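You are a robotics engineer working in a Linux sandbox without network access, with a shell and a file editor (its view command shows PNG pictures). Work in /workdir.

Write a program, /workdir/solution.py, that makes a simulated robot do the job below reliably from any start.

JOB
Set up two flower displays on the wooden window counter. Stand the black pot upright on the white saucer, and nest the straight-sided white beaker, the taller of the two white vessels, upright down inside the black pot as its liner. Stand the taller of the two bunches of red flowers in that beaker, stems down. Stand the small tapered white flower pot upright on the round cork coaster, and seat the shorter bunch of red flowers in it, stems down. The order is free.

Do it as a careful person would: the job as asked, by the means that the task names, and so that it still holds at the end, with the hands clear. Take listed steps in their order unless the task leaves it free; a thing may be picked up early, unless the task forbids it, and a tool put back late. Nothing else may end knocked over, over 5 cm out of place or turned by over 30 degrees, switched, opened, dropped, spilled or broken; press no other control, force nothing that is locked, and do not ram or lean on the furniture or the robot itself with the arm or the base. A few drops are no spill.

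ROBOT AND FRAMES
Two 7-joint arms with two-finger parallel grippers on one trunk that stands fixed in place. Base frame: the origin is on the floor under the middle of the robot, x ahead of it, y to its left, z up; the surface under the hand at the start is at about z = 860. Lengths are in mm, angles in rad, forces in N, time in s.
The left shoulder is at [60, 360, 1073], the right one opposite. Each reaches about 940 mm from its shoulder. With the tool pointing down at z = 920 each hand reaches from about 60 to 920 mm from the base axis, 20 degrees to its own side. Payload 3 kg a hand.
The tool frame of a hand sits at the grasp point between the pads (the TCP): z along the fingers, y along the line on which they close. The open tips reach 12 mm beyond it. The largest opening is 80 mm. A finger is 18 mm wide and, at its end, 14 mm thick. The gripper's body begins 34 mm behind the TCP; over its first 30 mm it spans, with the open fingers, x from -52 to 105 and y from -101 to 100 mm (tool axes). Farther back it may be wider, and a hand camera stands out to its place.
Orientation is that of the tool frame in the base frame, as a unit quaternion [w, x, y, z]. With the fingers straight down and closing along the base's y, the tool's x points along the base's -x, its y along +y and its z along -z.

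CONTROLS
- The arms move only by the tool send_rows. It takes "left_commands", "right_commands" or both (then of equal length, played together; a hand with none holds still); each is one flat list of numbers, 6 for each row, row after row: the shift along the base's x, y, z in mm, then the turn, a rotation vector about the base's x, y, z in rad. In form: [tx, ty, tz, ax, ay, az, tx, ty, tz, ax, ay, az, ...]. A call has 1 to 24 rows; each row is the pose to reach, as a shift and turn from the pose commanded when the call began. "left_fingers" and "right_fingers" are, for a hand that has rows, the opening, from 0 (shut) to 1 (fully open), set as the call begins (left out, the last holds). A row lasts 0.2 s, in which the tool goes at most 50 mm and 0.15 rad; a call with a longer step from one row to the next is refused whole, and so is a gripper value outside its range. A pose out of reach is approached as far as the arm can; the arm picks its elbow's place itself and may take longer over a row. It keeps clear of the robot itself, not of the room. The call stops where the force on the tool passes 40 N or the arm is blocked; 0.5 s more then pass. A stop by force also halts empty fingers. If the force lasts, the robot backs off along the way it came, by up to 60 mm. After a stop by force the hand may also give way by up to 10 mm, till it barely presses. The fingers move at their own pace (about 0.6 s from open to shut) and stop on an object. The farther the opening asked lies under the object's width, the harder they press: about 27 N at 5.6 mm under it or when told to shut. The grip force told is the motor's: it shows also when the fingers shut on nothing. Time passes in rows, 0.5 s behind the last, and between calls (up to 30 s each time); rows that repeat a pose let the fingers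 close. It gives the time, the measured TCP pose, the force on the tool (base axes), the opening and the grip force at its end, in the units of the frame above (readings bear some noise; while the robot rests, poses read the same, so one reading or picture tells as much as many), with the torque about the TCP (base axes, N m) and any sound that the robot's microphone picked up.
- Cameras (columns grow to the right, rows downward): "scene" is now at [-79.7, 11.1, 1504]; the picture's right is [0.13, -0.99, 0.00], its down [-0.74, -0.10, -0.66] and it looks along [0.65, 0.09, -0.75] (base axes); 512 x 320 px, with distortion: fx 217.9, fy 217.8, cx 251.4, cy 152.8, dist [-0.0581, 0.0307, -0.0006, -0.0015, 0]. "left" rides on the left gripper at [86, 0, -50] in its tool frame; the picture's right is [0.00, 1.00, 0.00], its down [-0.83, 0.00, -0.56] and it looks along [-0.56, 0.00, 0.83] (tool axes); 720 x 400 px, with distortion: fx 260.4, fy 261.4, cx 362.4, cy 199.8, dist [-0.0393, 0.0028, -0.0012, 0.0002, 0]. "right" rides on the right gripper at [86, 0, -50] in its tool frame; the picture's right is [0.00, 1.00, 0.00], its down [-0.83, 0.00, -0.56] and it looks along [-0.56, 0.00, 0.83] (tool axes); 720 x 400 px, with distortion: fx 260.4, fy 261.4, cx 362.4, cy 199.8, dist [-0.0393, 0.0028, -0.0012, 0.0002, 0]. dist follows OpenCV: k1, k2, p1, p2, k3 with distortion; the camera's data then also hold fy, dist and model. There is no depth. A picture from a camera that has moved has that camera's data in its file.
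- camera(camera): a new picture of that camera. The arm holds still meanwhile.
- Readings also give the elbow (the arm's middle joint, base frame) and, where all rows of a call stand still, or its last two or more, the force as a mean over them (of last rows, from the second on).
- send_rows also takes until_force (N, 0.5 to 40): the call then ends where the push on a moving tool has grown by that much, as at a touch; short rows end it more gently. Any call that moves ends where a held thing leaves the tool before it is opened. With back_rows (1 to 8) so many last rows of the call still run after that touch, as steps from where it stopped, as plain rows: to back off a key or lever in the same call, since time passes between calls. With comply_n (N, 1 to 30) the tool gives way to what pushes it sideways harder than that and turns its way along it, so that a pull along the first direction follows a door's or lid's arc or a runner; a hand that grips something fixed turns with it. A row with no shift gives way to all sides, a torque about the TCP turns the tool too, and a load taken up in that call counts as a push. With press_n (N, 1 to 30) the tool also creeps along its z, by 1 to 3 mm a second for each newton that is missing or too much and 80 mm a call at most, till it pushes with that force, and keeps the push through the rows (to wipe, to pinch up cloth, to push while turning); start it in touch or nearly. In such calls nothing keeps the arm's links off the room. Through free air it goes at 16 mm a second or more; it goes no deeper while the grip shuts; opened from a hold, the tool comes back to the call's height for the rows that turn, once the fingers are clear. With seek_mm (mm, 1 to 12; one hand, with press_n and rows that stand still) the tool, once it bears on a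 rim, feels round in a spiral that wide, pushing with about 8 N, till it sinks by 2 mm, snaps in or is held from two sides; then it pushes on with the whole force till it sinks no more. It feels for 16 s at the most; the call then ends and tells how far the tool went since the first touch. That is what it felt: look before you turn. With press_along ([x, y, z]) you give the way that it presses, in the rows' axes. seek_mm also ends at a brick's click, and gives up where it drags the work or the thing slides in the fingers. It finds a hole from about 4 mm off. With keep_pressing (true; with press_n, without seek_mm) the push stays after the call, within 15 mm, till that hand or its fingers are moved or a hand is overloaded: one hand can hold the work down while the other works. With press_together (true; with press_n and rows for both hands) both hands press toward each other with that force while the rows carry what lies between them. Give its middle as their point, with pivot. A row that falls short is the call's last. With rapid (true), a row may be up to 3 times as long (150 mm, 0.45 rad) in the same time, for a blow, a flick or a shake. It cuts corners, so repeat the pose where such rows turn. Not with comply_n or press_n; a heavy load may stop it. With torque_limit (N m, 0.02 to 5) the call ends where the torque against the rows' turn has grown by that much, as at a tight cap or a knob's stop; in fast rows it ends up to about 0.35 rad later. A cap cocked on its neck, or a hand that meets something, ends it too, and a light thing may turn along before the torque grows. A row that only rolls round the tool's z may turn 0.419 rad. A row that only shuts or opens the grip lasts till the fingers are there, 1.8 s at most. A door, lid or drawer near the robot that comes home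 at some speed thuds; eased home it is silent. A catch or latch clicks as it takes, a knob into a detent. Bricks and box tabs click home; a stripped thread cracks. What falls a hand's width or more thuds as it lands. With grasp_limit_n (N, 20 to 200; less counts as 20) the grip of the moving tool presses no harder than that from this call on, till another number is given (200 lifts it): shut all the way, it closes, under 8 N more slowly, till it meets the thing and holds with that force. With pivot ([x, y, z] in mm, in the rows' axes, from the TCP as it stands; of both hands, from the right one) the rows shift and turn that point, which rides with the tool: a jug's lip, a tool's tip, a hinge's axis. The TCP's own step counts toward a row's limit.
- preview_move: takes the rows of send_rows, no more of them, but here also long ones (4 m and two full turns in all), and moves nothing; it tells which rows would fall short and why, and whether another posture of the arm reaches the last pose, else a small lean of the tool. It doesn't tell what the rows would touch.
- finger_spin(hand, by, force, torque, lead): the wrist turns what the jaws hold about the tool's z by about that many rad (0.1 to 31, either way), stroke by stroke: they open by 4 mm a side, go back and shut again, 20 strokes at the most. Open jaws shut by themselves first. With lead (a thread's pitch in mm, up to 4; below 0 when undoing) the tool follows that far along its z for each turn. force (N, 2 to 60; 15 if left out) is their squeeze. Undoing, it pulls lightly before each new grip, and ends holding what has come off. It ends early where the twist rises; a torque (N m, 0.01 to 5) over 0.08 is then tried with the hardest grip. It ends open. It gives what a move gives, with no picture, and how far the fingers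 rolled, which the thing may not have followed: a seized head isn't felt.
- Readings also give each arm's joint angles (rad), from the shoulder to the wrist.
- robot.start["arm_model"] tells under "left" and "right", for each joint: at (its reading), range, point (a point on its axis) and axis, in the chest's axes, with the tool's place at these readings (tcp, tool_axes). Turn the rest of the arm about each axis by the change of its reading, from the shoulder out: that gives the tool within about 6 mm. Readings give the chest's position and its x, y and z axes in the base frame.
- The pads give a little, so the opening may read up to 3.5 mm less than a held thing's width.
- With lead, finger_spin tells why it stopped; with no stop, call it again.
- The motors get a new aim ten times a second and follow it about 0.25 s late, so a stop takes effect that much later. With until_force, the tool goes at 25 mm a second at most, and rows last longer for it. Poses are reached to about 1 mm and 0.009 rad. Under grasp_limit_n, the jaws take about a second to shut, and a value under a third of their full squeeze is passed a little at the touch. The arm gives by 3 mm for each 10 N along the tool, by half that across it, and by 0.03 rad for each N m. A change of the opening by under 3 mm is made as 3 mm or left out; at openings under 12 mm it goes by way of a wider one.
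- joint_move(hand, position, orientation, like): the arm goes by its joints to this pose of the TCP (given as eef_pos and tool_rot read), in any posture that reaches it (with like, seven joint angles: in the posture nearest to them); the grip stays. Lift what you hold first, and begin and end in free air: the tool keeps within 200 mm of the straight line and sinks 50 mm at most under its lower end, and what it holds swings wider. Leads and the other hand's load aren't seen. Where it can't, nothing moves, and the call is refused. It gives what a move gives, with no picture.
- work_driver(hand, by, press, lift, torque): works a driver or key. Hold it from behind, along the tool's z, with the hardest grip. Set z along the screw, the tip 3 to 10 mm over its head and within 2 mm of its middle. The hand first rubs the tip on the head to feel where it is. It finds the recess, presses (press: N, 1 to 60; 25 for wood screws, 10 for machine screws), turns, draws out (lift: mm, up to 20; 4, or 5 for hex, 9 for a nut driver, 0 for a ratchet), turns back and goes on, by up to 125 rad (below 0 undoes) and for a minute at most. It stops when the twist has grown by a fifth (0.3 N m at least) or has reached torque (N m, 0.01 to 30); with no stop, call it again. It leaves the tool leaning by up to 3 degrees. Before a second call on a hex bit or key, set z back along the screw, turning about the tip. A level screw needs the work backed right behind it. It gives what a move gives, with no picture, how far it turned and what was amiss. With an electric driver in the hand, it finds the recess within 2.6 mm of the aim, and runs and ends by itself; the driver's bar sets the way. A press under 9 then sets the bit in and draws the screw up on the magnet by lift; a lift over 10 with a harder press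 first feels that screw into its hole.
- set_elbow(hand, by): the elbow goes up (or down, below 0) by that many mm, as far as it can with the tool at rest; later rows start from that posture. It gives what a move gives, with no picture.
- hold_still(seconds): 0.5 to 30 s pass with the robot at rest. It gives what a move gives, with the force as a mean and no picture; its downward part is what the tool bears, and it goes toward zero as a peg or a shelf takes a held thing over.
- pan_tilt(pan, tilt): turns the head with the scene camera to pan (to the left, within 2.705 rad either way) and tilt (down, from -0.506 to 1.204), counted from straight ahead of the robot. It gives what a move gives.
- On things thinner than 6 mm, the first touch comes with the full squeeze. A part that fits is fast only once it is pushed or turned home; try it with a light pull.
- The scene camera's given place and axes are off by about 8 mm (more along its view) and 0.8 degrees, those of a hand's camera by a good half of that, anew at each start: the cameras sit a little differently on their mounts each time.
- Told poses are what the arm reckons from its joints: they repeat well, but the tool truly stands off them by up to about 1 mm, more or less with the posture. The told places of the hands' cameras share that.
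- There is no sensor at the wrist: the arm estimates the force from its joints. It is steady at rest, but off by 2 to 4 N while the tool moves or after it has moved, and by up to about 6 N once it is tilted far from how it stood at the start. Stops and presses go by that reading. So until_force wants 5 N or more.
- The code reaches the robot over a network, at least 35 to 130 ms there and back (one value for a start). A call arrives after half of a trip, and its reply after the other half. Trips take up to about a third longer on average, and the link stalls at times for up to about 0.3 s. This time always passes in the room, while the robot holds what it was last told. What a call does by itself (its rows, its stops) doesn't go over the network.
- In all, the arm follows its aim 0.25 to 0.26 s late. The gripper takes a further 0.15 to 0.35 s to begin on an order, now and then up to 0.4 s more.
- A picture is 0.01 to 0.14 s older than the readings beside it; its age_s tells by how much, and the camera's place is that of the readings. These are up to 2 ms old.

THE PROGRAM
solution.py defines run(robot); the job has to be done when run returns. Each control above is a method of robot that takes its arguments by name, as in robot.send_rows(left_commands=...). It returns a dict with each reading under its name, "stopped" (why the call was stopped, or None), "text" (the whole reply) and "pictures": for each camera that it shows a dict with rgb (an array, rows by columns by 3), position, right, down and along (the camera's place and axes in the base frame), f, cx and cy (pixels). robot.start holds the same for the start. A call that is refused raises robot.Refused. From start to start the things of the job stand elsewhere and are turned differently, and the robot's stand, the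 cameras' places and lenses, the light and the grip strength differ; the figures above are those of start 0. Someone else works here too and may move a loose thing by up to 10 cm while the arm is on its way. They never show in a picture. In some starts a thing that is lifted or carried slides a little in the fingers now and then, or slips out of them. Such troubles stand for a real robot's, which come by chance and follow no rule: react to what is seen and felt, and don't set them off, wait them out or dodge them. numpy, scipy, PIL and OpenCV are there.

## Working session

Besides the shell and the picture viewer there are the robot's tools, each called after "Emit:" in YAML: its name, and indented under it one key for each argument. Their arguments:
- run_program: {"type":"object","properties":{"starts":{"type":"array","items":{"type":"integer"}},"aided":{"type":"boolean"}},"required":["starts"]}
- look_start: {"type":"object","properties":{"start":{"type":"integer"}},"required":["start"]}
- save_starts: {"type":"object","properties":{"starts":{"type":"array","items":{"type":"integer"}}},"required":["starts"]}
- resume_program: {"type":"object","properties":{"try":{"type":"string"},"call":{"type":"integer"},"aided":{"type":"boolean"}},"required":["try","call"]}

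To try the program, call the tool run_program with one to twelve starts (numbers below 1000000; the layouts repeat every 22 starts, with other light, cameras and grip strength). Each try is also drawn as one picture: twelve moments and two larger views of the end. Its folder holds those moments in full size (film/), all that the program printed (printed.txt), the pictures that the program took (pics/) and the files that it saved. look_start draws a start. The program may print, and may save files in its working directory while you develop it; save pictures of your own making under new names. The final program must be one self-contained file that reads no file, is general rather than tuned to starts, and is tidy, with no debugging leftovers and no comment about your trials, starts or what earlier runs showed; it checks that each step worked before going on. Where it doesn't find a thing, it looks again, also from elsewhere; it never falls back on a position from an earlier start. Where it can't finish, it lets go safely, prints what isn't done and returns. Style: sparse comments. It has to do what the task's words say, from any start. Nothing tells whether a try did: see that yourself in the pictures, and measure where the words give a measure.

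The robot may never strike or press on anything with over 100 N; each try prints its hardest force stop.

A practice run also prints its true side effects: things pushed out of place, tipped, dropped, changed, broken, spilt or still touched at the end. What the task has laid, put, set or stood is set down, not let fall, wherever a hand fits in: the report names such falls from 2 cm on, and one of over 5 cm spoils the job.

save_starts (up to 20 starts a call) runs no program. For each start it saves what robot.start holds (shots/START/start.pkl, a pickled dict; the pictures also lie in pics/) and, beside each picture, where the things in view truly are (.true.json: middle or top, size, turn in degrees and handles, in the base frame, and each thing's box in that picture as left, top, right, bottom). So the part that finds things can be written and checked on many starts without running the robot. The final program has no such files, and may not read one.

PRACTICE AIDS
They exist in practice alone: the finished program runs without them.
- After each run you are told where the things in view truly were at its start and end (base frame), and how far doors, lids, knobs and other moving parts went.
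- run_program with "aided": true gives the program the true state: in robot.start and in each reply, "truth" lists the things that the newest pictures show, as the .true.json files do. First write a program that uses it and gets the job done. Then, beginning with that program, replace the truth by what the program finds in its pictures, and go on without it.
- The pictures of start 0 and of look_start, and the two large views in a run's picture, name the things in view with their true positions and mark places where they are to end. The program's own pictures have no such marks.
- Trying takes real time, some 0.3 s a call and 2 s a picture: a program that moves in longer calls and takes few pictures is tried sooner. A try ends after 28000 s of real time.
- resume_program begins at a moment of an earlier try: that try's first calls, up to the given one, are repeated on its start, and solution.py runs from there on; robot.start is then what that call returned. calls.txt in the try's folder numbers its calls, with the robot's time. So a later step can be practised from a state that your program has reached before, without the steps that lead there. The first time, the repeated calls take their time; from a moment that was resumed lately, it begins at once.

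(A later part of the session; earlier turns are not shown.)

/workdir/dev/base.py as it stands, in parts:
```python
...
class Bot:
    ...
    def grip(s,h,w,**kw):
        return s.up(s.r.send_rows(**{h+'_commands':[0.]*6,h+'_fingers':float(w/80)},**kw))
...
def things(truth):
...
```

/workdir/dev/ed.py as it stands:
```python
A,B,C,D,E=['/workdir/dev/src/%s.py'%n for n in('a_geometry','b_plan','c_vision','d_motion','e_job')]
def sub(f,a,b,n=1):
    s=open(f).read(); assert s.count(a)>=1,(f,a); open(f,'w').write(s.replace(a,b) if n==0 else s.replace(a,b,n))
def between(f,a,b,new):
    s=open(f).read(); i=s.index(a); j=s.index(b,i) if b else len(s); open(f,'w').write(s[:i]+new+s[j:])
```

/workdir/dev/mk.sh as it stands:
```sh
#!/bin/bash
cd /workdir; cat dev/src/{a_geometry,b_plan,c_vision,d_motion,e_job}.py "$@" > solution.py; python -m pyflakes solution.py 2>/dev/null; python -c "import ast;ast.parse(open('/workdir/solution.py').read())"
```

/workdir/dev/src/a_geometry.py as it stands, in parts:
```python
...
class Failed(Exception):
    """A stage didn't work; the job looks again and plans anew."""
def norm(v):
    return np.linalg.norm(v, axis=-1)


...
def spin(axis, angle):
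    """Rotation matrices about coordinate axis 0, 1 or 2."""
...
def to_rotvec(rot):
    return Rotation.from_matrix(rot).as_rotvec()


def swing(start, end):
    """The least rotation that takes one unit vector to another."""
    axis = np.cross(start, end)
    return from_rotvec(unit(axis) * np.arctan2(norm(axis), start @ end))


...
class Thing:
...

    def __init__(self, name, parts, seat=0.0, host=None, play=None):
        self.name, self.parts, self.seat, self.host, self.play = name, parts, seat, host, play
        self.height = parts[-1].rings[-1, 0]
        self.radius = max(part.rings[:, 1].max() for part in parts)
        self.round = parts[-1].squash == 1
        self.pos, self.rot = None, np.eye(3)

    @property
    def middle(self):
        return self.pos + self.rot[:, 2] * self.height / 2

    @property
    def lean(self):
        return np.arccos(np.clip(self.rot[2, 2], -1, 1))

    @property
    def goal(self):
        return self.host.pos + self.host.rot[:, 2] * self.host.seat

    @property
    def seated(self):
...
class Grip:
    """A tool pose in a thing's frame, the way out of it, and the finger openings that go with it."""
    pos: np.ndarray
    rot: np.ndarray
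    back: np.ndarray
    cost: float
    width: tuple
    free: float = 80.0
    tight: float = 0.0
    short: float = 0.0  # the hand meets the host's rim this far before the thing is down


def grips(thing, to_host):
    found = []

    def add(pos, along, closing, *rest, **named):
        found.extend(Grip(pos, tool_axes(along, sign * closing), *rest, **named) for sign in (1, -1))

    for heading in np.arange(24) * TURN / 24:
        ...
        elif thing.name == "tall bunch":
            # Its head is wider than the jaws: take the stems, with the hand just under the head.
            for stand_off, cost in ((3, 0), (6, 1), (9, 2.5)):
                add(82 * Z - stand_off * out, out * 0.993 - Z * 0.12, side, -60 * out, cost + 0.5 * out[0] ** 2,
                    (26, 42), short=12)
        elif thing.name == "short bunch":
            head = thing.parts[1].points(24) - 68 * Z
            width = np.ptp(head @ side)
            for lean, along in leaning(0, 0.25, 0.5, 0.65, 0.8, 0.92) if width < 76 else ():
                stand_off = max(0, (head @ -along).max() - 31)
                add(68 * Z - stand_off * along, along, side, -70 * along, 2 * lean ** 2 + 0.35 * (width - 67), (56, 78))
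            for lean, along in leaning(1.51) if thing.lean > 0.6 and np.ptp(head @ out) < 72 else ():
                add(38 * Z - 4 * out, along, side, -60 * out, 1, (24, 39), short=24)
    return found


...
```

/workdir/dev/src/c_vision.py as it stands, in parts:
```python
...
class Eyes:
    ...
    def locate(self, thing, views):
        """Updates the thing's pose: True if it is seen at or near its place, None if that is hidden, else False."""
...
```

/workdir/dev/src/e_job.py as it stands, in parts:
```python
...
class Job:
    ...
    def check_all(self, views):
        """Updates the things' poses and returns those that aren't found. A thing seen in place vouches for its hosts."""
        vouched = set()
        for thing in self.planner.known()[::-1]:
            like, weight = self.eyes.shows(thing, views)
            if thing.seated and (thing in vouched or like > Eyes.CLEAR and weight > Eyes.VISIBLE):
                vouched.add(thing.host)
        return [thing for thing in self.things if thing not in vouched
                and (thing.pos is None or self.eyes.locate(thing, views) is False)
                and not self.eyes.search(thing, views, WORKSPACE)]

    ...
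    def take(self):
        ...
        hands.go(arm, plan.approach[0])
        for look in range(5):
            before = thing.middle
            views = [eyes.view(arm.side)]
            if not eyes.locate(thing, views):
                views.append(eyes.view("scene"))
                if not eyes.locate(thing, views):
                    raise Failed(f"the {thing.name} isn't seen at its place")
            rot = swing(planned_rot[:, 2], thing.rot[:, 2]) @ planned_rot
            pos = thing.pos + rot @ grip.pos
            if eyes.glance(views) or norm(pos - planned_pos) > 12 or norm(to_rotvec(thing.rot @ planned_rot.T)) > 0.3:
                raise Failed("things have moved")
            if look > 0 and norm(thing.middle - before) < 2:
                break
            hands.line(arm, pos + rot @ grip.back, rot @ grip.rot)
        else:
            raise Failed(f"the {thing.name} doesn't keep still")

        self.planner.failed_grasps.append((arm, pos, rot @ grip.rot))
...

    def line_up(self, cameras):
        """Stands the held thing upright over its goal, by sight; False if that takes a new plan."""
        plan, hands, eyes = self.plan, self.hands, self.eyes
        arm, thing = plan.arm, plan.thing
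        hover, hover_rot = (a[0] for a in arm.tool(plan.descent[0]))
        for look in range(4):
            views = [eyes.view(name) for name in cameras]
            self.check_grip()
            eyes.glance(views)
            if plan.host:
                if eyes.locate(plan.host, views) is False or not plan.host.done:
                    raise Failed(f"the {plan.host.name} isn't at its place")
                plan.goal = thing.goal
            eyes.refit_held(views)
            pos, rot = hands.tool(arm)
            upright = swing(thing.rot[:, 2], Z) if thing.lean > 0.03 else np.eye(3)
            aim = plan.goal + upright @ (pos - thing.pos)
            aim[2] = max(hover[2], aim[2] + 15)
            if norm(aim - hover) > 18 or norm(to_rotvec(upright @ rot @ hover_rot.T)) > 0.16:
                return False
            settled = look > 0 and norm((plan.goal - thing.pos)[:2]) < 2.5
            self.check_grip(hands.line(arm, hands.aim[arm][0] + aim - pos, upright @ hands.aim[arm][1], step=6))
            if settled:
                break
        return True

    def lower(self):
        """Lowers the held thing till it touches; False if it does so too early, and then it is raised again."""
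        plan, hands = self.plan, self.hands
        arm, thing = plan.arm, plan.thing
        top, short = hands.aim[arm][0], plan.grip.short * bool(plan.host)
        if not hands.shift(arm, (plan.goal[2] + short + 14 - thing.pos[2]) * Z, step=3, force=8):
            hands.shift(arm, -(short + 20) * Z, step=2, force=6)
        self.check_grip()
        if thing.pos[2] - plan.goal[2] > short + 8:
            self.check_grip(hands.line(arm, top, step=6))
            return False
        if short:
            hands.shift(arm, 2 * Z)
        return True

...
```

```bash
cd /workdir && python - <<'EOF'
import sys; sys.path.insert(0,'dev')
from ed import *
sub(A,'''    short: float = 0.0  # the hand meets the host's rim this far before the thing is down
''','''    short: float = 0.0  # the hand meets the host's rim this far before the thing is down
    keyed: bool = False  # it has to follow the thing's turn about its own axis

    def frame(self, now, planned):
        """The thing's axes as they are now, turned as near to the planned ones as this grip allows."""
        if self.keyed:
            return now @ spin(2, np.pi * (now[:, 0] @ planned[:, 0] < 0))
        return swing(planned[:, 2], now[:, 2]) @ planned
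''')
sub(A,'''2 * lean ** 2 + 0.35 * (width - 67), (56, 78))''','''2 * lean ** 2 + 0.35 * (width - 63),
                    (56, 78), keyed=True)''')
sub(A,'if width < 76 else','if width < 72 else')
sub(A,'np.ptp(head @ out) < 72','np.ptp(head @ out) < 68')
sub(A,'max(0, (head @ -along).max() - 31)','max(0, (head @ -along).max() - 29.5)')
sub(A,'''    @property
    def done(self):''','''    @property
    def sunk(self):
        return self.seated and self.host.seat + self.height < self.host.height

    @property
    def done(self):''')
sub(E,'''            rot = swing(planned_rot[:, 2], thing.rot[:, 2]) @ planned_rot
''','''            rot = grip.frame(thing.rot, planned_rot)
''')
sub(E,'norm(to_rotvec(thing.rot @ planned_rot.T)) > 0.3','norm(to_rotvec(rot @ planned_rot.T)) > 0.3')
sub(E,'''A thing seen in place vouches for its hosts."""''','''A bunch in place vouches for what it hides."""''')
sub(E,'''(thing in vouched or like > Eyes.CLEAR and weight > Eyes.VISIBLE)''','''(thing in vouched or not thing.round and like > Eyes.CLEAR and weight > Eyes.VISIBLE)''')
sub(E,'''                if eyes.locate(plan.host, views) is False or not plan.host.done:
                    raise Failed(f"the {plan.host.name} isn't at its place")
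                plan.goal = thing.goal
''','''                self.locate_host(views)
''')
sub(E,'''    def line_up(self, cameras):''','''    def locate_host(self, views):
        """Updates the goal. A host that is sunk in another hardly shows, so it is taken to move with that one."""
        host = self.plan.host
        outer = host.host if host.sunk else host
        offset = host.pos - outer.pos
        seen = self.eyes.locate(outer, views)
        host.pos = outer.pos + offset
        if seen is False or not host.done:
            raise Failed(f"the {host.name} isn't at its place")
        self.plan.goal = self.plan.thing.goal

    def line_up(self, cameras):''')
sub(E,'> short + 8:','> short + 7:')
EOF
export OMP_NUM_THREADS=1; cat dev/tplan.py | head -40; time python dev/tplan.py 0 1 2 3 4 5 6 7 8 9 10 2>&1 | cut -c1-220; dev/mk.sh dev/spy.py
```

```text
import sys,pickle,time,json; sys.path.insert(0,'/workdir/dev')
import base
for f in('a_geometry','b_plan'): exec(open(f'/workdir/dev/src/{f}.py').read())
NM={'pot':'black pot','small':'small pot','tall':'tall bunch','short':'short bunch'}
np.set_printoptions(precision=2,suppress=True,linewidth=170)
for s in map(int,sys.argv[1:]):
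    st=pickle.load(open(f'/workdir/shots/{s}/start.pkl','rb')); T={}
    for c in('scene','left','right'): T.update(base.things(json.load(open(f'/workdir/shots/{s}/pics/000_{c}.true.json'))['things']))
    things=make_things(); th={t.name:t for t in things}; arms=[Arm(st,h) for h in('left','right')]
    for n,t in T.items():
        o=th[NM.get(n,n)]; o.pos=np.array([*t['centre'][:2],860.]); o.rot=spin(2,np.radians(t['yaw']))
    if len(T)<7: print(s,'missing'); continue
    P=Planner(arms,things); P.widen_fence([t.pos for t in things],175); P.widen_fence([a.shoulder for a in arms]+[a.tool(PARKED)[0][0] for a in arms],160)
    P.counter=np.array([t.pos[:2] for t in things])
    out=[]
    for k in range(9):
        if all(t.done for t in things): break
        t0=time.time(); p=P.next_carry()
        if p is None: out.append('STUCK'); break
        a=p.arm; o=p.thing; r0=P.route(a,PARKED,p.approach[0],p.grip.free)
        o.pos=o.pos+a.tool(p.lift[-1])[0][0]-a.tool(p.lift[0])[0][0]
        r1=P.route(a,p.lift[-1],p.descent[0],p.grip.free,o)
        o.pos=p.goal; o.rot=a.tool(p.descent[-1])[1][0]@p.grip.rot.T
        r2=P.route(a,p.retreat[-1],PARKED,p.grip.free)
        out.append('%s%s %s c%.1f l%.0f r%s%s%s %ds/%d'%(o.name[:5],'' if p.host else '*',a.side[0],p.cost,np.degrees(np.arccos(-p.grip.rot[2,2])),*[len(r) if r else 'X' for r in(r0,r1,r2)],time.time()-t0,len(P.known_plans)))
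    print(s,' | '.join(out),flush=True)
0 small r c0.5 l0 r111 2s/5 | black l c0.3 l8 r111 0s/4 | beake l c0.1 l0 r131 0s/3 | short l c0.3 l0 r111 0s/2 | tall  l c1.4 l83 r222 0s/1
1 small r c0.4 l0 r131 2s/5 | black r c0.2 l8 r111 2s/4 | beake r c0.1 l0 r121 2s/3 | short r c4.2 l46 r121 0s/2 | tall  r c1.9 l83 r222 0s/1
2 small r c0.4 l0 r111 1s/5 | black r c0.4 l8 r131 1s/4 | beake r c0.2 l0 r131 0s/3 | short l c0.4 l14 r121 0s/2 | tall  r c5.0 l83 r22X 5s/1
3 small r c1.2 l0 r111 7s/31 | short l c3.1 l46 r131 3s/25 | tall * r c6.4 l83 r213 2s/13 | black r c0.1 l8 r131 1s/3 | beake r c0.1 l0 r131 0s/2 | tall  l c1.4 l83 r222 0s/1
4 small r c0.4 l17 r111 9s/31 | short r c1.8 l29 r111 5s/25 | tall * r c1.9 l83 r213 2s/13 | black r c0.2 l8 r131 1s/3 | beake r c0.1 l0 r131 0s/2 | tall  r c1.2 l83 r222 0s/1
5 small l c0.3 l0 r111 1s/5 | black r c0.2 l8 r121 1s/4 | beake l c0.0 l0 r131 0s/3 | short l c0.6 l14 r111 0s/2 | tall  r c1.6 l83 r221 0s/1
6 small r c0.5 l0 r111 2s/5 | black r c0.1 l8 r121 1s/4 | beake r c0.2 l0 r121 0s/3 | short l c1.1 l29 r131 0s/2 | tall  r c1.7 l83 r222 1s/1
7 small r c0.2 l0 r111 8s/31 | short l c2.1 l37 r131 6s/25 | tall * r c1.6 l83 r222 2s/13 | black l c0.1 l8 r121 1s/3 | beake l c0.4 l0 r121 1s/2 | tall  l c1.0 l83 r231 0s/1
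8 small l c1.7 l32 r111 0s/5 | black r c0.3 l8 r121 0s/4 | beake r c0.3 l0 r121 0s/3 | short l c0.3 l0 r111 0s/2 | tall  l c2.7 l83 r222 0s/1
9 small r c0.8 l0 r111 2s/5 | black r c0.1 l8 r121 1s/4 | beake r c0.3 l0 r121 0s/3 | short l c0.5 l14 r131 0s/2 | tall  r c1.4 l83 r222 0s/1
10 small r c0.3 l0 r121 1s/5 | black l c0.1 l8 r131 0s/4 | beake l c0.1 l0 r131 0s/3 | short l c3.3 l46 r121 0s/2 | tall  l c1.3 l83 r221 0s/1
real	1m39.025s
user	1m31.562s
sys	0m7.407s
```

Emit:
run_program:
  starts: [1,2,3,4,5,6]
  aided: true

```text
start 1: the program ran to its end; ended at 301 s after 204 calls; force stops 0; side effects: none; picture: runs/017_start1/film.png
truly, at the start (base frame, mm): flower pot middle [373.0, -160.0, 903.0], turned 78.0 degrees; saucer middle [626.0, -188.0, 870.0], turned 174.0 degrees; beaker middle [500.0, 95.0, 895.0], turned 21.0 degrees; bunch of flowers middle [935.0, -366.0, 945.0], turned 50.0 degrees; shelf cup top [500.0, 95.0, 864.0], turned 21.0 degrees; flower pot middle [485.0, -398.0, 888.0], turned -12.0 degrees; coaster middle [320.0, -17.0, 863.0], turned -41.0 degrees; bunch of flowers middle [916.0, -134.0, 910.0], turned -62.0 degrees; flowers red pot top [485.0, -398.0, 865.0], turned -12.0 degrees
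truly, at the end (base frame, mm): flower pot middle [626.0, -188.0, 909.0], turned 41.0 degrees; saucer middle [626.0, -188.0, 870.0], turned 174.0 degrees; beaker middle [626.0, -189.0, 906.0], turned -3.0 degrees; bunch of flowers middle [626.0, -179.0, 962.0], turned 122.0 degrees; flower pot middle [320.0, -16.0, 894.0], turned 33.0 degrees; coaster middle [320.0, -17.0, 863.0], turned -41.0 degrees; bunch of flowers middle [320.0, -17.0, 920.0], turned -120.0 degrees; flowers red pot top [320.0, -16.0, 871.0], turned 33.0 degrees

start 2: the program ran to its end; ended at 284 s after 181 calls; force stops 0; side effects: none; picture: runs/017_start2/film.png
truly, at the start (base frame, mm): flower pot middle [400.0, -119.0, 903.0], turned 0.0 degrees; saucer middle [798.0, -228.0, 870.0], turned 62.0 degrees; beaker middle [583.0, -173.0, 895.0], turned 136.0 degrees; flowers yellow pot top [400.0, -119.0, 865.0], turned 0.0 degrees; bunch of flowers middle [995.0, -345.0, 945.0], turned -150.0 degrees; shelf cup top [583.0, -173.0, 864.0], turned 136.0 degrees; flower pot middle [794.0, -378.0, 888.0], turned 107.0 degrees; coaster middle [486.0, -307.0, 863.0], turned 2.0 degrees; bunch of flowers middle [810.0, 18.0, 910.0], turned 1.0 degrees; flowers red pot top [794.0, -378.0, 865.0], turned 107.0 degrees
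truly, at the end (base frame, mm): flower pot middle [800.0, -228.0, 909.0], turned -53.0 degrees; saucer middle [798.0, -228.0, 870.0], turned 62.0 degrees; beaker middle [801.0, -230.0, 906.0], turned 125.0 degrees; flowers yellow pot top [800.0, -228.0, 871.0], turned -53.0 degrees; bunch of flowers middle [995.0, -345.0, 945.0], turned -150.0 degrees; shelf cup top [801.0, -230.0, 875.0], turned 125.0 degrees; flower pot middle [487.0, -307.0, 894.0], turned 120.0 degrees; coaster middle [486.0, -307.0, 863.0], turned 2.0 degrees; bunch of flowers middle [486.0, -307.0, 920.0], turned -46.0 degrees; flowers red pot top [487.0, -307.0, 871.0], turned 120.0 degrees

start 3: the program ran to its end; ended at 368 s after 259 calls; force stops 0; side effects: none; picture: runs/017_start3/film.png
truly, at the start (base frame, mm): flower pot middle [428.0, 6.0, 903.0], turned 107.0 degrees; saucer middle [705.0, -153.0, 870.0], turned -11.0 degrees; beaker middle [669.0, -2.0, 895.0], turned 0.0 degrees; flowers yellow pot top [428.0, 6.0, 865.0], turned 107.0 degrees; bunch of flowers middle [874.0, -189.0, 945.0], turned 67.0 degrees; shelf cup top [669.0, -2.0, 864.0], turned 0.0 degrees; flower pot middle [700.0, -351.0, 888.0], turned -90.0 degrees; coaster middle [342.0, -184.0, 863.0], turned 84.0 degrees; bunch of flowers middle [928.0, 53.0, 910.0], turned 167.0 degrees; flowers red pot top [700.0, -351.0, 865.0], turned -90.0 degrees
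truly, at the end (base frame, mm): flower pot middle [708.0, -151.0, 909.0], turned 72.0 degrees; saucer middle [705.0, -153.0, 870.0], turned -11.0 degrees; beaker middle [709.0, -152.0, 906.0], turned -23.0 degrees; bunch of flowers middle [707.0, -147.0, 960.0], turned 157.0 degrees; flower pot middle [342.0, -184.0, 894.0], turned -62.0 degrees; coaster middle [342.0, -184.0, 863.0], turned 84.0 degrees; bunch of flowers middle [340.0, -183.0, 920.0], turned 95.0 degrees; flowers red pot top [342.0, -184.0, 871.0], turned -62.0 degrees

start 4: the program ran to its end; ended at 342 s after 219 calls; force stops 0; side effects: none; picture: runs/017_start4/film.png
truly, at the start (base frame, mm): flower pot middle [386.0, 84.0, 903.0], turned -131.0 degrees; saucer middle [672.0, -251.0, 870.0], turned -138.0 degrees; beaker middle [524.0, 25.0, 895.0], turned -129.0 degrees; flowers yellow pot top [386.0, 84.0, 865.0], turned -131.0 degrees; bunch of flowers middle [886.0, -318.0, 945.0], turned 174.0 degrees; shelf cup top [524.0, 25.0, 864.0], turned -129.0 degrees; flower pot middle [483.0, -334.0, 888.0], turned -51.0 degrees; coaster middle [319.0, -142.0, 863.0], turned 49.0 degrees; bunch of flowers middle [891.0, -131.0, 910.0], turned 163.0 degrees; flowers red pot top [483.0, -334.0, 865.0], turned -51.0 degrees
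truly, at the end (base frame, mm): flower pot middle [673.0, -252.0, 909.0], turned -172.0 degrees; saucer middle [672.0, -251.0, 870.0], turned -139.0 degrees; beaker middle [673.0, -253.0, 906.0], turned -162.0 degrees; bunch of flowers middle [672.0, -257.0, 962.0], turned -155.0 degrees; flower pot middle [317.0, -142.0, 894.0], turned -31.0 degrees; coaster middle [319.0, -142.0, 863.0], turned 49.0 degrees; bunch of flowers middle [318.0, -143.0, 920.0], turned 94.0 degrees; flowers red pot top [317.0, -142.0, 871.0], turned -31.0 degrees

start 5: the program ran to its end; ended at 291 s after 196 calls; force stops 0; side effects: none; picture: runs/017_start5/film.png
truly, at the start (base frame, mm): flower pot middle [349.0, 220.0, 903.0], turned -106.0 degrees; saucer middle [576.0, 123.0, 870.0], turned -111.0 degrees; beaker middle [681.0, 267.0, 895.0], turned -98.0 degrees; bunch of flowers middle [916.0, -210.0, 945.0], turned -8.0 degrees; shelf cup top [681.0, 267.0, 864.0], turned -98.0 degrees; flower pot middle [521.0, -47.0, 888.0], turned -172.0 degrees; coaster middle [351.0, -175.0, 863.0], turned 2.0 degrees; bunch of flowers middle [764.0, -42.0, 910.0], turned 0.0 degrees; flowers red pot top [521.0, -47.0, 865.0], turned -172.0 degrees
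truly, at the end (base frame, mm): flower pot middle [578.0, 125.0, 909.0], turned -130.0 degrees; saucer middle [576.0, 123.0, 870.0], turned -111.0 degrees; beaker middle [577.0, 125.0, 906.0], turned -113.0 degrees; flowers yellow pot top [578.0, 125.0, 871.0], turned -130.0 degrees; bunch of flowers middle [575.0, 134.0, 962.0], turned 64.0 degrees; shelf cup top [577.0, 125.0, 875.0], turned -113.0 degrees; flower pot middle [350.0, -176.0, 894.0], turned 173.0 degrees; coaster middle [351.0, -175.0, 863.0], turned 2.0 degrees; bunch of flowers middle [352.0, -176.0, 920.0], turned -46.0 degrees; flowers red pot top [350.0, -176.0, 871.0], turned 173.0 degrees

start 6: the program ran to its end; ended at 276 s after 191 calls; force stops 0; side effects: none; picture: runs/017_start6/film.png
truly, at the start (base frame, mm): flower pot middle [592.0, -7.0, 903.0], turned 115.0 degrees; saucer middle [764.0, -158.0, 870.0], turned 77.0 degrees; beaker middle [609.0, 193.0, 895.0], turned -69.0 degrees; flowers yellow pot top [592.0, -7.0, 865.0], turned 115.0 degrees; bunch of flowers middle [936.0, -244.0, 945.0], turned -121.0 degrees; shelf cup top [609.0, 193.0, 864.0], turned -69.0 degrees; flower pot middle [700.0, -388.0, 888.0], turned -90.0 degrees; coaster middle [415.0, -199.0, 863.0], turned 62.0 degrees; bunch of flowers middle [913.0, 166.0, 910.0], turned 145.0 degrees; flowers red pot top [700.0, -388.0, 865.0], turned -90.0 degrees
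truly, at the end (base frame, mm): flower pot middle [764.0, -159.0, 909.0], turned 92.0 degrees; saucer middle [764.0, -158.0, 870.0], turned 77.0 degrees; beaker middle [766.0, -159.0, 906.0], turned -97.0 degrees; flowers yellow pot top [764.0, -159.0, 871.0], turned 92.0 degrees; bunch of flowers middle [764.0, -154.0, 962.0], turned -73.0 degrees; flower pot middle [414.0, -199.0, 894.0], turned -60.0 degrees; coaster middle [415.0, -199.0, 863.0], turned 62.0 degrees; bunch of flowers middle [413.0, -198.0, 920.0], turned 94.0 degrees; flowers red pot top [414.0, -199.0, 871.0], turned -60.0 degrees
```

```bash
cd /workdir; for s in 1 2 3 4 5 6; do echo "=== $s"; grep -v "^    locate\|^    held" runs/017_start$s/log.txt | grep -v "^     [a-z]" | cut -c1-190; done; tail -30 runs/017_start2/log.txt | cut -c1-200
```

```text
=== 1
find_all 4 views 3s 
     [array([-6.4,  0.7,  6.4,  0. , -0. , -0.5]), array([-3.2, -3.7,  5.1,  0.3, -0.2, -0.1]), array([ 1.6, -2.7,  2.4,  0. ,  0.2, -0.1])]
find_all 12 views 16s 
     [array([-7.6, -0.9,  6.1,  0.2, -0.1, -0.4]), array([ 0.4,  0.5,  6.4,  0.1, -0.4, -0.2]), array([ 1.7, -1.4,  1.9, -0.2,  0. ,  0.2])]
PLAN small pot -> coaster right cost 0.4 lean 0 3s clock 51.0
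    taken w 51.0 [-1.5 -0.6 -0.2] lean 0/0
    lowered True above -1.5 [-1.2  0.4 -1.8] lean 1/0
PLAN black pot -> saucer right cost 0.2 lean 8 2s clock 98.8
    taken w 4.1 [-1.1  3.2  0.3] lean 0/0
    lowered True above 0.6 [ 0.1 -0.8  0.1] lean 1/0
    !search black pot True [-0.4 -0.5 -0.5] lean 0/0 2025 1s [28, 29]
PLAN beaker -> black pot right cost 0.1 lean 0 2s clock 139.5
    taken w 21.3 [-1.5 -0.6  0.6] lean 0/0
    lowered True above 1.9 [ 0.2 -1.1  1.1] lean 1/3
PLAN short bunch -> small pot right cost 3.9 lean 46 0s clock 188.8
    taken w 68.2 [ 1.8  1.1 -0.5] lean 0/0 yaw 0
    lowered True above 1.0 [-0.3 -0.5 -0. ] lean 0/2 yaw -0
PLAN tall bunch -> beaker right cost 1.9 lean 83 0s clock 235.3
    taken w 35.5 [-1.  -1.2 -1.4] lean 0/0 yaw 10
    lowered True above 11.7 [-0.1 -0.   0.8] lean 0/1 yaw 10
   !!MOVED tall bunch [629.0, -188.0, 970.0] [626.0, -179.0, 962.0] tilt 10 send_rows 286.2
PLAN None 0s clock 289.4
  reviewed 11s
Both flower displays are set up.
END real 416s {'black pot': ([626.0, -188.0, 909.0], 0), 'saucer': ([626.0, -188.0, 870.0], 0), 'beaker': ([626.0, -189.0, 906.0], 0), 'tall bunch': ([626.0, -179.0, 962.0], 10), 'small pot'
=== 2
find_all 4 views 3s 
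     [array([ 4. ,  3.2,  2.3, -0.6,  0.4, -0.8]), array([ 1.7,  2.4, -0.5,  0.3, -0.3, -0.4]), array([-0.6, -3.6,  2.8, -0.1, -0.1,  0.1])]
find_all 12 views 9s 
     [array([ 3.9,  1.8,  6.5, -0.6,  0.1, -1. ]), array([ 6.2,  6.6,  3. ,  0.3, -0.2, -0.5]), array([ 0.7, -0.2,  7.1, -0.4,  0.2, -0.1])]
PLAN small pot -> coaster right cost 0.4 lean 0 2s clock 42.3
    taken w 49.7 [ 0.5 -0.3 -0.3] lean 0/1
    lowered True above -0.1 [ 1.  -0.6 -0.4] lean 0/1
PLAN black pot -> saucer right cost 0.4 lean 8 1s clock 89.0
    taken w 3.6 [2.5 4.4 0.1] lean 0/0
    lowered True above -0.0 [ 0.5 -1.3 -0.5] lean 0/0
PLAN beaker -> black pot right cost 0.2 lean 0 0s clock 126.3
   !!MOVED beaker [583.0, -173.0, 895.0] [627.0, -112.0, 895.0] tilt 0 joint_move 134.5
    !search beaker True [ 0.3 -1.2  0.2] lean 0/0 2025 0s [30]
Looking again: things have moved
  reviewed 10s
PLAN beaker -> black pot right cost 0.1 lean 0 33s clock 140.9
    taken w 21.2 [-0.3  0.7  0.3] lean 0/0
    lowered True above 0.1 [ 0.8 -1.9  0.4] lean 0/0
PLAN short bunch -> small pot left cost 0.4 lean 14 3s clock 213.2
    taken w 66.6 [ 1.7 -0.3 -0.2] lean 0/0 yaw 1
    lowered True above 0.9 [ 2.3 -0.9  0.9] lean 0/0 yaw 1
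PLAN None 0s clock 253.0
    !search black pot True [ 0.6 -0.4 -0.5] lean 0/0 2025 1s [52, 53, 54]
  reviewed 15s
PLAN None 0s clock 265.4
    !search black pot True [ 0.6 -0.6 -0.5] lean 0/0 2025 1s [55, 56, 57]
  reviewed 9s
PLAN None 0s clock 271.8
    !search black pot True [ 0.8 -0.4 -0.5] lean 0/0 2025 1s [58, 59, 60]
  reviewed 9s
Not done: tall bunch on the beaker
END real 419s {'black pot': ([800.0, -228.0, 909.0], 0), 'saucer': ([798.0, -228.0, 870.0], 0), 'beaker': ([801.0, -230.0, 906.0], 0), 'tall bunch': ([995.0, -345.0, 945.0], 0), 'small pot':
=== 3
find_all 4 views 3s 
     [array([  0.8,  -5.2, -11.2,  -0.6,  -0. ,  -0.5]), array([-2.5, -0.7, -1.1, -0.1, -0.1,  0.2]), array([2.7, 1.1, 2.3, 0.1, 0.1, 0.1])]
find_all 12 views 9s 
     [array([-2. , -5.6, -9.1, -0.5, -0. , -0.4]), array([-0.7, -2.2, -0.4, -0.7, -0. ,  0.4]), array([ 5.5,  1.7,  3.5, -0.1,  0. ,  0.2])]
PLAN small pot -> coaster right cost 1.1 lean 0 2s clock 45.7
    taken w 48.8 [-0.6  0.5  0. ] lean 0/0
    lowered True above -4.1 [-0.7  2.6 -4.4] lean 1/0
PLAN black pot -> saucer right cost 0.1 lean 8 1s clock 88.8
    taken w 2.7 [-4.2 -0.3 -0.9] lean 0/1
    lowered True above -0.5 [-1.3  0.7 -0.9] lean 1/1
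PLAN beaker -> black pot right cost 0.1 lean 0 1s clock 125.6
    taken w 22.0 [ 0.7  0.3 -0.1] lean 0/0
    lowered True above -1.4 [-1.7  1.5 -1.2] lean 0/0
PLAN short bunch -> small pot left cost 3.1 lean 46 0s clock 169.9
    taken w 64.2 [ 2.9 -2.  -1.2] lean 0/0 yaw 9
    lowered True above 2.7 [0.1 1.9 2.7] lean 0/0 yaw 10
PLAN tall bunch -> beaker right cost 3.0 lean 83 0s clock 216.2
Looking again: no free way for the right arm
    !search black pot True [ 1.5  1.5 -0.5] lean 0/0 2025 1s [48, 49, 50]
  reviewed 10s
PLAN tall bunch -> beaker right cost 4.4 lean 83 0s clock 232.1
    taken w 35.0 [ 1.7  3.  -1.8] lean 0/0 yaw 4
    lowered False above 98.2 [-0.5 -2.5  0.2] lean 0/0 yaw 5
    lowered False above 98.8 [-0.2 -2.8 -0.2] lean 0/0 yaw 4
    lowered False above 99.8 [-0.3 -2.8 -0.1] lean 0/0 yaw 4
    !replanned [483.4   2.9 860. ]
    lowered True above -0.9 [ 0.3 -1.7 -1.9] lean 0/0 yaw 4
PLAN tall bunch -> beaker left cost 1.0 lean 83 0s clock 306.0
    taken w 35.0 [-2.9 -2.7 -0.6] lean 0/0 yaw 6
    lowered True above 8.9 [ 1.   0.5 -2.1] lean 1/0 yaw 6
PLAN None 0s clock 351.1
  reviewed 11s
Both flower displays are set up.
END real 501s {'black pot': ([708.0, -151.0, 909.0], 0), 'saucer': ([705.0, -153.0, 870.0], 0), 'beaker': ([709.0, -152.0, 906.0], 0), 'tall bunch': ([707.0, -147.0, 960.0], 0), 'small pot':
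=== 4
find_all 4 views 3s 
     [array([-3.9, -1.5, -4.8, -0.2, -0.8,  0.1]), array([-2.3, -0.4,  7.1,  0.1,  0.2, -0.1]), array([ 1.2, -5.2,  2.2,  0.2,  0.1, -0.1])]
find_all 12 views 10s 
     [array([-6.1, -1.6, -4.2, -0.2, -0.7,  0. ]), array([-1.4,  0. ,  6.1, -0.1,  0.4,  0. ]), array([ 1.4, -3.5, -0.2,  0.1, -0.2, -0.1])]
PLAN small pot -> coaster right cost 0.4 lean 17 15s clock 47.7
    taken w 50.3 [-1.7 -1.6 -0.3] lean 0/0
    lowered True above -2.6 [-0.3 -0.9 -2.9] lean 1/2
PLAN short bunch -> small pot right cost 1.8 lean 29 5s clock 98.0
    taken w 66.3 [-0.3 -0.5 -0.5] lean 0/1 yaw 1
    lowered True above 4.2 [-1.6 -0.9  3.1] lean 0/1 yaw -4
PLAN tall bunch -> [654.1 -32.8 860. ] right cost 2.3 lean 83 2s clock 148.2
    taken w 35.1 [ 1.7 -0.4 -1.3] lean 0/0 yaw -14
    lowered True above 1.3 [0.  2.4 0.3] lean 0/0 yaw -14
PLAN black pot -> saucer right cost 0.1 lean 8 1s clock 194.8
    !search black pot True [-0.3 -0.9 -0.5] lean 0/0 2025 0s [39]
    !search black pot True [-0.  -0.8 -0.5] lean 0/0 2025 0s [40]
    taken w 5.5 [ 2.2  0.7 -0.3] lean 0/1
    lowered True above -0.1 [-1.6 -0.2 -0.7] lean 1/0
PLAN beaker -> black pot right cost 0.1 lean 0 0s clock 237.1
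    taken w 21.1 [0.  0.1 0.5] lean 0/0
    lowered True above 0.0 [-0.2 -1.   0.2] lean 1/0
PLAN tall bunch -> beaker right cost 1.2 lean 83 0s clock 285.1
    taken w 35.1 [ 1.7 -0.7 -1.5] lean 0/1 yaw -0
    lowered True above 10.7 [ 0.4 -2.5  0.7] lean 1/1 yaw 0
PLAN None 0s clock 333.1
  reviewed 8s
Both flower displays are set up.
END real 491s {'black pot': ([673.0, -252.0, 909.0], 0), 'saucer': ([672.0, -251.0, 870.0], 0), 'beaker': ([673.0, -253.0, 906.0], 0), 'tall bunch': ([672.0, -257.0, 962.0], 7), 'small pot':
=== 5
find_all 4 views 3s 
     [array([ 5.5, -5.6,  5.2, -0.8,  0.6, -1.4]), array([-2. ,  0. ,  5.2, -0. ,  0.1, -0. ]), array([ 3.5, -0.1, -8.2,  0.4,  0.2,  0.3])]
find_all 12 views 13s 
     [array([ 2.5,  1.7, 10. , -0.4,  0.5, -1.2]), array([ 1.7,  0.5,  3.3, -0.2,  0.2,  0.3]), array([  7.2,  -0.9, -10.1,   0.3,   0.2,   0.3])]
PLAN small pot -> coaster left cost 0.3 lean 0 3s clock 52.1
    taken w 51.4 [ 1.4 -0.6  0.1] lean 0/0
    lowered True above 1.3 [ 0.6 -0.1  1. ] lean 1/0
PLAN black pot -> saucer right cost 0.2 lean 8 1s clock 100.0
    taken w 3.1 [ 2.3  4.5 -0.2] lean 0/0
    lowered True above -0.1 [-0.   0.4 -0.6] lean 1/0
PLAN beaker -> black pot left cost 0.0 lean 0 1s clock 138.2
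    taken w 19.8 [ 0.7 -0.1  1.1] lean 0/0
    lowered True above -1.4 [ 1.3 -0.7 -1.1] lean 0/0
PLAN short bunch -> small pot left cost 0.6 lean 14 0s clock 187.7
    taken w 66.2 [ 3.2 -0.5 -1. ] lean 0/0 yaw 2
    lowered True above 4.0 [-1.   0.8  3. ] lean 1/0 yaw 1
PLAN tall bunch -> beaker right cost 1.3 lean 83 0s clock 228.3
    taken w 35.3 [ 1.4  2.2 -1.2] lean 0/0 yaw 3
    lowered True above 10.6 [ 1.1  0.5 -0.4] lean 1/0 yaw 2
   !!MOVED tall bunch [579.0, 125.0, 970.0] [575.0, 134.0, 962.0] tilt 10 send_rows 270.9
PLAN None 0s clock 274.8
  reviewed 14s
Both flower displays are set up.
END real 396s {'black pot': ([578.0, 125.0, 909.0], 0), 'saucer': ([576.0, 123.0, 870.0], 0), 'beaker': ([577.0, 125.0, 906.0], 0), 'tall bunch': ([575.0, 134.0, 962.0], 10), 'small pot': ([
=== 6
find_all 4 views 3s 
     [array([-2.7, -6. ,  3.5, -0.5, -0. ,  0.1]), array([ 1.7, -2.4, -1.2, -0.2, -0.3, -0.2]), array([-2. , -3.5,  7. ,  0.3,  0. ,  0.1])]
find_all 12 views 9s 
     [array([-1.3, -7.1,  3.7, -0.5, -0.2,  0.1]), array([ 1.8, -2. , -2.2, -0.4, -0.1, -0.2]), array([-2.9, -3.9,  8.1,  0.1,  0.2,  0.2])]
PLAN small pot -> coaster right cost 0.5 lean 0 3s clock 40.4
    taken w 51.4 [-0.8 -0.3  0. ] lean 0/0
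    lowered True above -2.7 [ 0.3  1.2 -3.1] lean 1/0
PLAN black pot -> saucer right cost 0.1 lean 8 1s clock 85.7
    taken w 3.0 [ 3.9  2.  -0.8] lean 0/1
    lowered True above 0.7 [-0.4  1.1  0.2] lean 1/1
PLAN beaker -> black pot right cost 0.2 lean 0 1s clock 121.8
    taken w 21.0 [ 0.1 -0.5  0.2] lean 0/0
    lowered True above 1.7 [-0.8  0.1  0.9] lean 1/2
PLAN short bunch -> small pot left cost 1.0 lean 29 0s clock 166.7
    taken w 66.6 [ 1.5 -1.2 -0.9] lean 0/0 yaw 11
    lowered True above 1.7 [-0.4 -0.3  1.6] lean 1/0 yaw 11
PLAN tall bunch -> beaker right cost 1.7 lean 83 0s clock 214.6
    taken w 34.6 [ 0.6  0.2 -0.8] lean 0/1 yaw 2
    lowered True above 11.3 [-0.3  1.8  0.2] lean 2/1 yaw 2
PLAN None 0s clock 258.0
  reviewed 15s
Both flower displays are set up.
END real 372s {'black pot': ([764.0, -159.0, 909.0], 0), 'saucer': ([764.0, -158.0, 870.0], 0), 'beaker': ([766.0, -159.0, 906.0], 0), 'tall bunch': ([764.0, -154.0, 962.0], 8), 'small pot':
    locate small pot True [ 1.3 -0.1 -0.3] lean 0/0 0.96(1.6) [48, 49]
    held short bunch [ 2.2 -1.1  0.2] lean 0/0 yaw 1 0.87(0.6) 0.78(0.4) [48, 49]
    lowered True above 0.9 [ 2.3 -0.9  0.9] lean 0/0 yaw 1
    locate short bunch True [ 2.4 -0.5 -0.2] lean 0/0 yaw 5 1.00(0.9) [50, 51]
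PLAN None 0s clock 253.0
    locate saucer True [ 0.  -0.9  0. ] lean 0/0 0.97(1.7) [52, 53, 54]
    !search black pot True [ 0.6 -0.4 -0.5] lean 0/0 2025 1s [52, 53, 54]
    locate black pot True [ 0.6 -0.4 -0.5] lean 0/0 0.63(1.6) [52, 53, 54]
    locate beaker True [-0.5 -0.5  0.3] lean 0/0 0.94(0.9) [52, 53, 54]
    locate short bunch True [ 2.1 -0.8 -0. ] lean 1/0 yaw 5 1.00(1.0) [52, 53, 54]
    locate tall bunch True [ 6.4 -1.4 -1. ] lean 0/0 yaw -2 0.95(1.1) [52, 53, 54]
  reviewed 15s
PLAN None 0s clock 265.4
    locate saucer True [-0. -1.  0.] lean 0/0 0.97(1.7) [55, 56, 57]
    !search black pot True [ 0.6 -0.6 -0.5] lean 0/0 2025 1s [55, 56, 57]
    locate black pot True [ 0.6 -0.6 -0.5] lean 0/0 0.61(1.5) [55, 56, 57]
    locate beaker True [-0.6 -0.6  0.3] lean 0/0 0.96(0.9) [55, 56, 57]
    locate short bunch True [ 1.9 -0.8  0.1] lean 1/0 yaw 5 1.00(1.0) [55, 56, 57]
    locate tall bunch True [ 8. -1. -1.] lean 0/0 yaw -1 0.93(0.9) [55, 56, 57]
  reviewed 9s
PLAN None 0s clock 271.8
    locate saucer True [ 0.1 -0.9  0. ] lean 0/0 0.97(1.8) [58, 59, 60]
    !search black pot True [ 0.8 -0.4 -0.5] lean 0/0 2025 1s [58, 59, 60]
    locate black pot True [ 0.8 -0.4 -0.5] lean 0/0 0.61(1.6) [58, 59, 60]
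    locate beaker True [-0.4 -0.2  0.3] lean 0/0 0.97(0.9) [58, 59, 60]
    locate short bunch True [ 1.7 -0.6  0.2] lean 2/0 yaw 5 1.00(1.0) [58, 59, 60]
    locate tall bunch True [ 7.5 -1.4 -1. ] lean 0/0 yaw -3 0.95(1.1) [58, 59, 60]
  reviewed 9s
Not done: tall bunch on the beaker
END real 419s {'black pot': ([800.0, -228.0, 909.0], 0), 'saucer': ([798.0, -228.0, 870.0], 0), 'beaker': ([801.0, -230.0, 906.0], 0), 'tall bunch': ([995.0, -345.0, 945.0], 0), 'small pot': ([487.0, 
```

View /workdir/runs/017_start2/film.png

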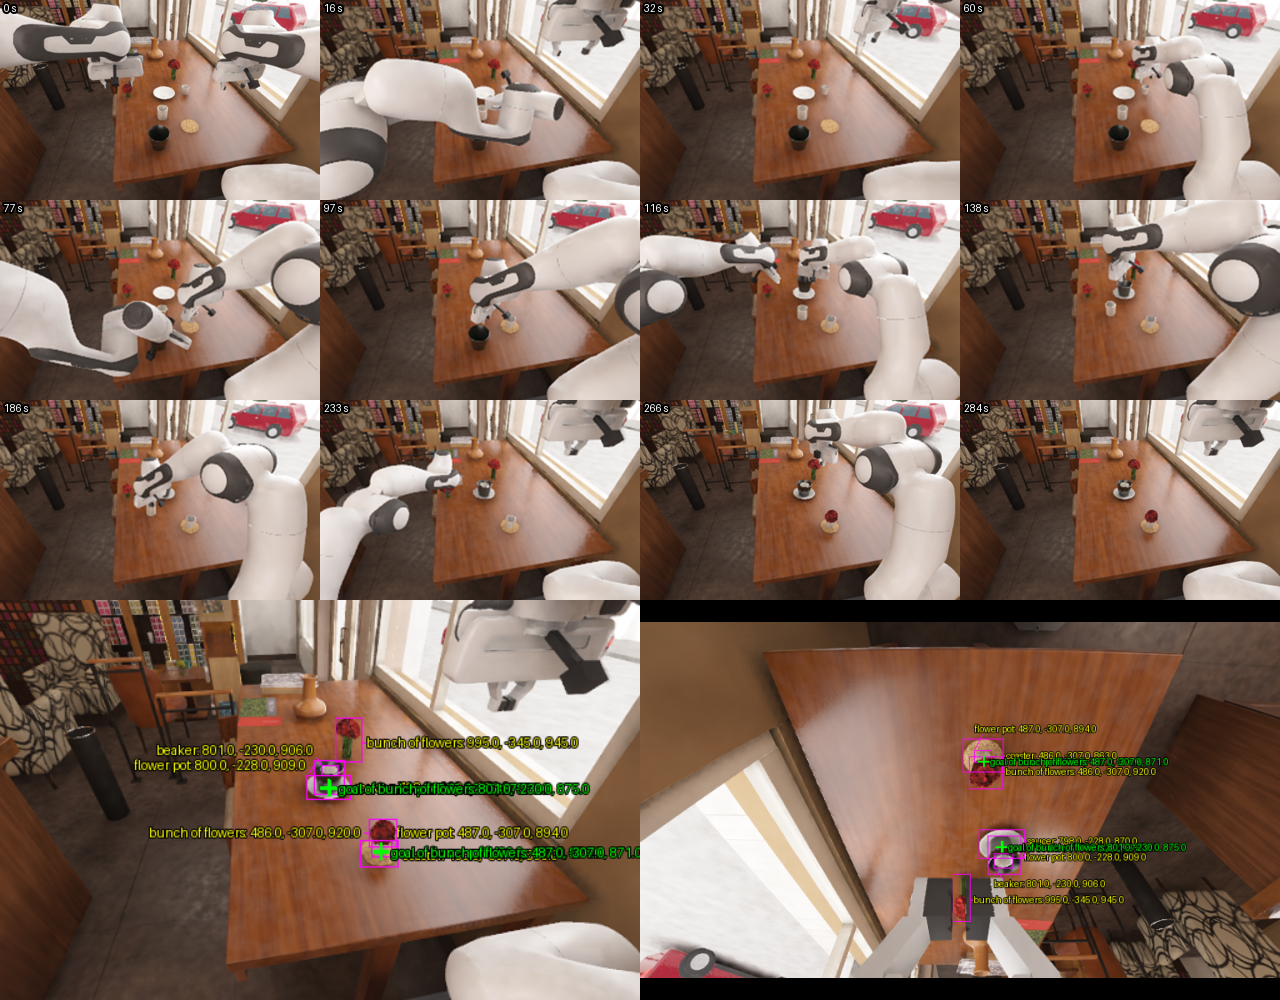

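```bash
cd /workdir && awk '$0~/^ *(19[0-9]|20[0-9])/' runs/017_start3/calls.txt | cut -c1-260 | head -24; python - <<'EOF'
import json,sys,numpy as np,pickle
sys.path.insert(0,'dev'); import base
for s in range(22):
    T={}
    for c in('scene','left','right'): T.update(base.things(json.load(open(f'shots/{s}/pics/000_{c}.true.json'))['things']))
    d=lambda n,z:min(np.linalg.norm(np.r_[T[n]['centre'][:2],z]-[60,y,1073]) for y in(360,-360)) if n in T else 0
    print(s,'tall %.0f short %.0f saucer %.0f'%(d('tall',942),d('short',928),d('saucer',957)),end=' | ')
st=pickle.load(open('shots/2/start.pkl','rb')); print(st['arm_model']['right']['range'])
EOF
ls runs/017_start3
```

```text
190 274.5 s send_rows
191 274.6 s camera
192 274.6 s camera
193 275.5 s send_rows
194 280.6 s send_rows
195 283.2 s send_rows
196 285.1 s joint_move
197 287.0 s joint_move
198 287.9 s joint_move
199 290.2 s joint_move
200 292.0 s joint_move
201 293.5 s joint_move
202 293.5 s camera
203 293.6 s camera
204 295.2 s send_rows
205 295.3 s camera
206 295.4 s camera
207 296.2 s send_rows
208 298.6 s send_rows
209 301.5 s send_rows
0 tall 791 short 743 saucer 600 | 1 tall 885 short 897 saucer 603 | 2 tall 944 short 837 saucer 759 | 3 tall 842 short 932 saucer 687 | 4 tall 837 short 874 saucer 632 | 5 tall 879 short 786 saucer 580 | 6 tall 893 short 887 saucer 742 | 7 tall 775 short 898 saucer 624 | 8 tall 939 short 797 saucer 662 | 9 tall 833 short 838 saucer 583 | 10 tall 714 short 927 saucer 573 | 11 tall 834 short 825 saucer 660 | 12 tall 915 short 848 saucer 737 | 13 tall 920 short 764 saucer 575 | 14 tall 844 short 852 saucer 585 | 15 tall 920 short 853 saucer 728 | 16 tall 885 short 873 saucer 547 | 17 tall 856 short 866 saucer 700 | 18 tall 832 short 897 saucer 874 | 19 tall 807 short 885 saucer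 650 | 20 tall 938 short 781 saucer 525 | 21 tall 932 short 842 saucer 705 | [[-2.86234, 2.86234], [-1.72788, 1.72788], [-2.86234, 2.86234], [0.10472, 3.03687], [-2.86234, 2.86234], [-0.57596, 3.12414], [-3.64774, 2.07694]]
calls.txt
film
film.png
log.txt
pics
printed.txt
rec.pkl
solution.py
```

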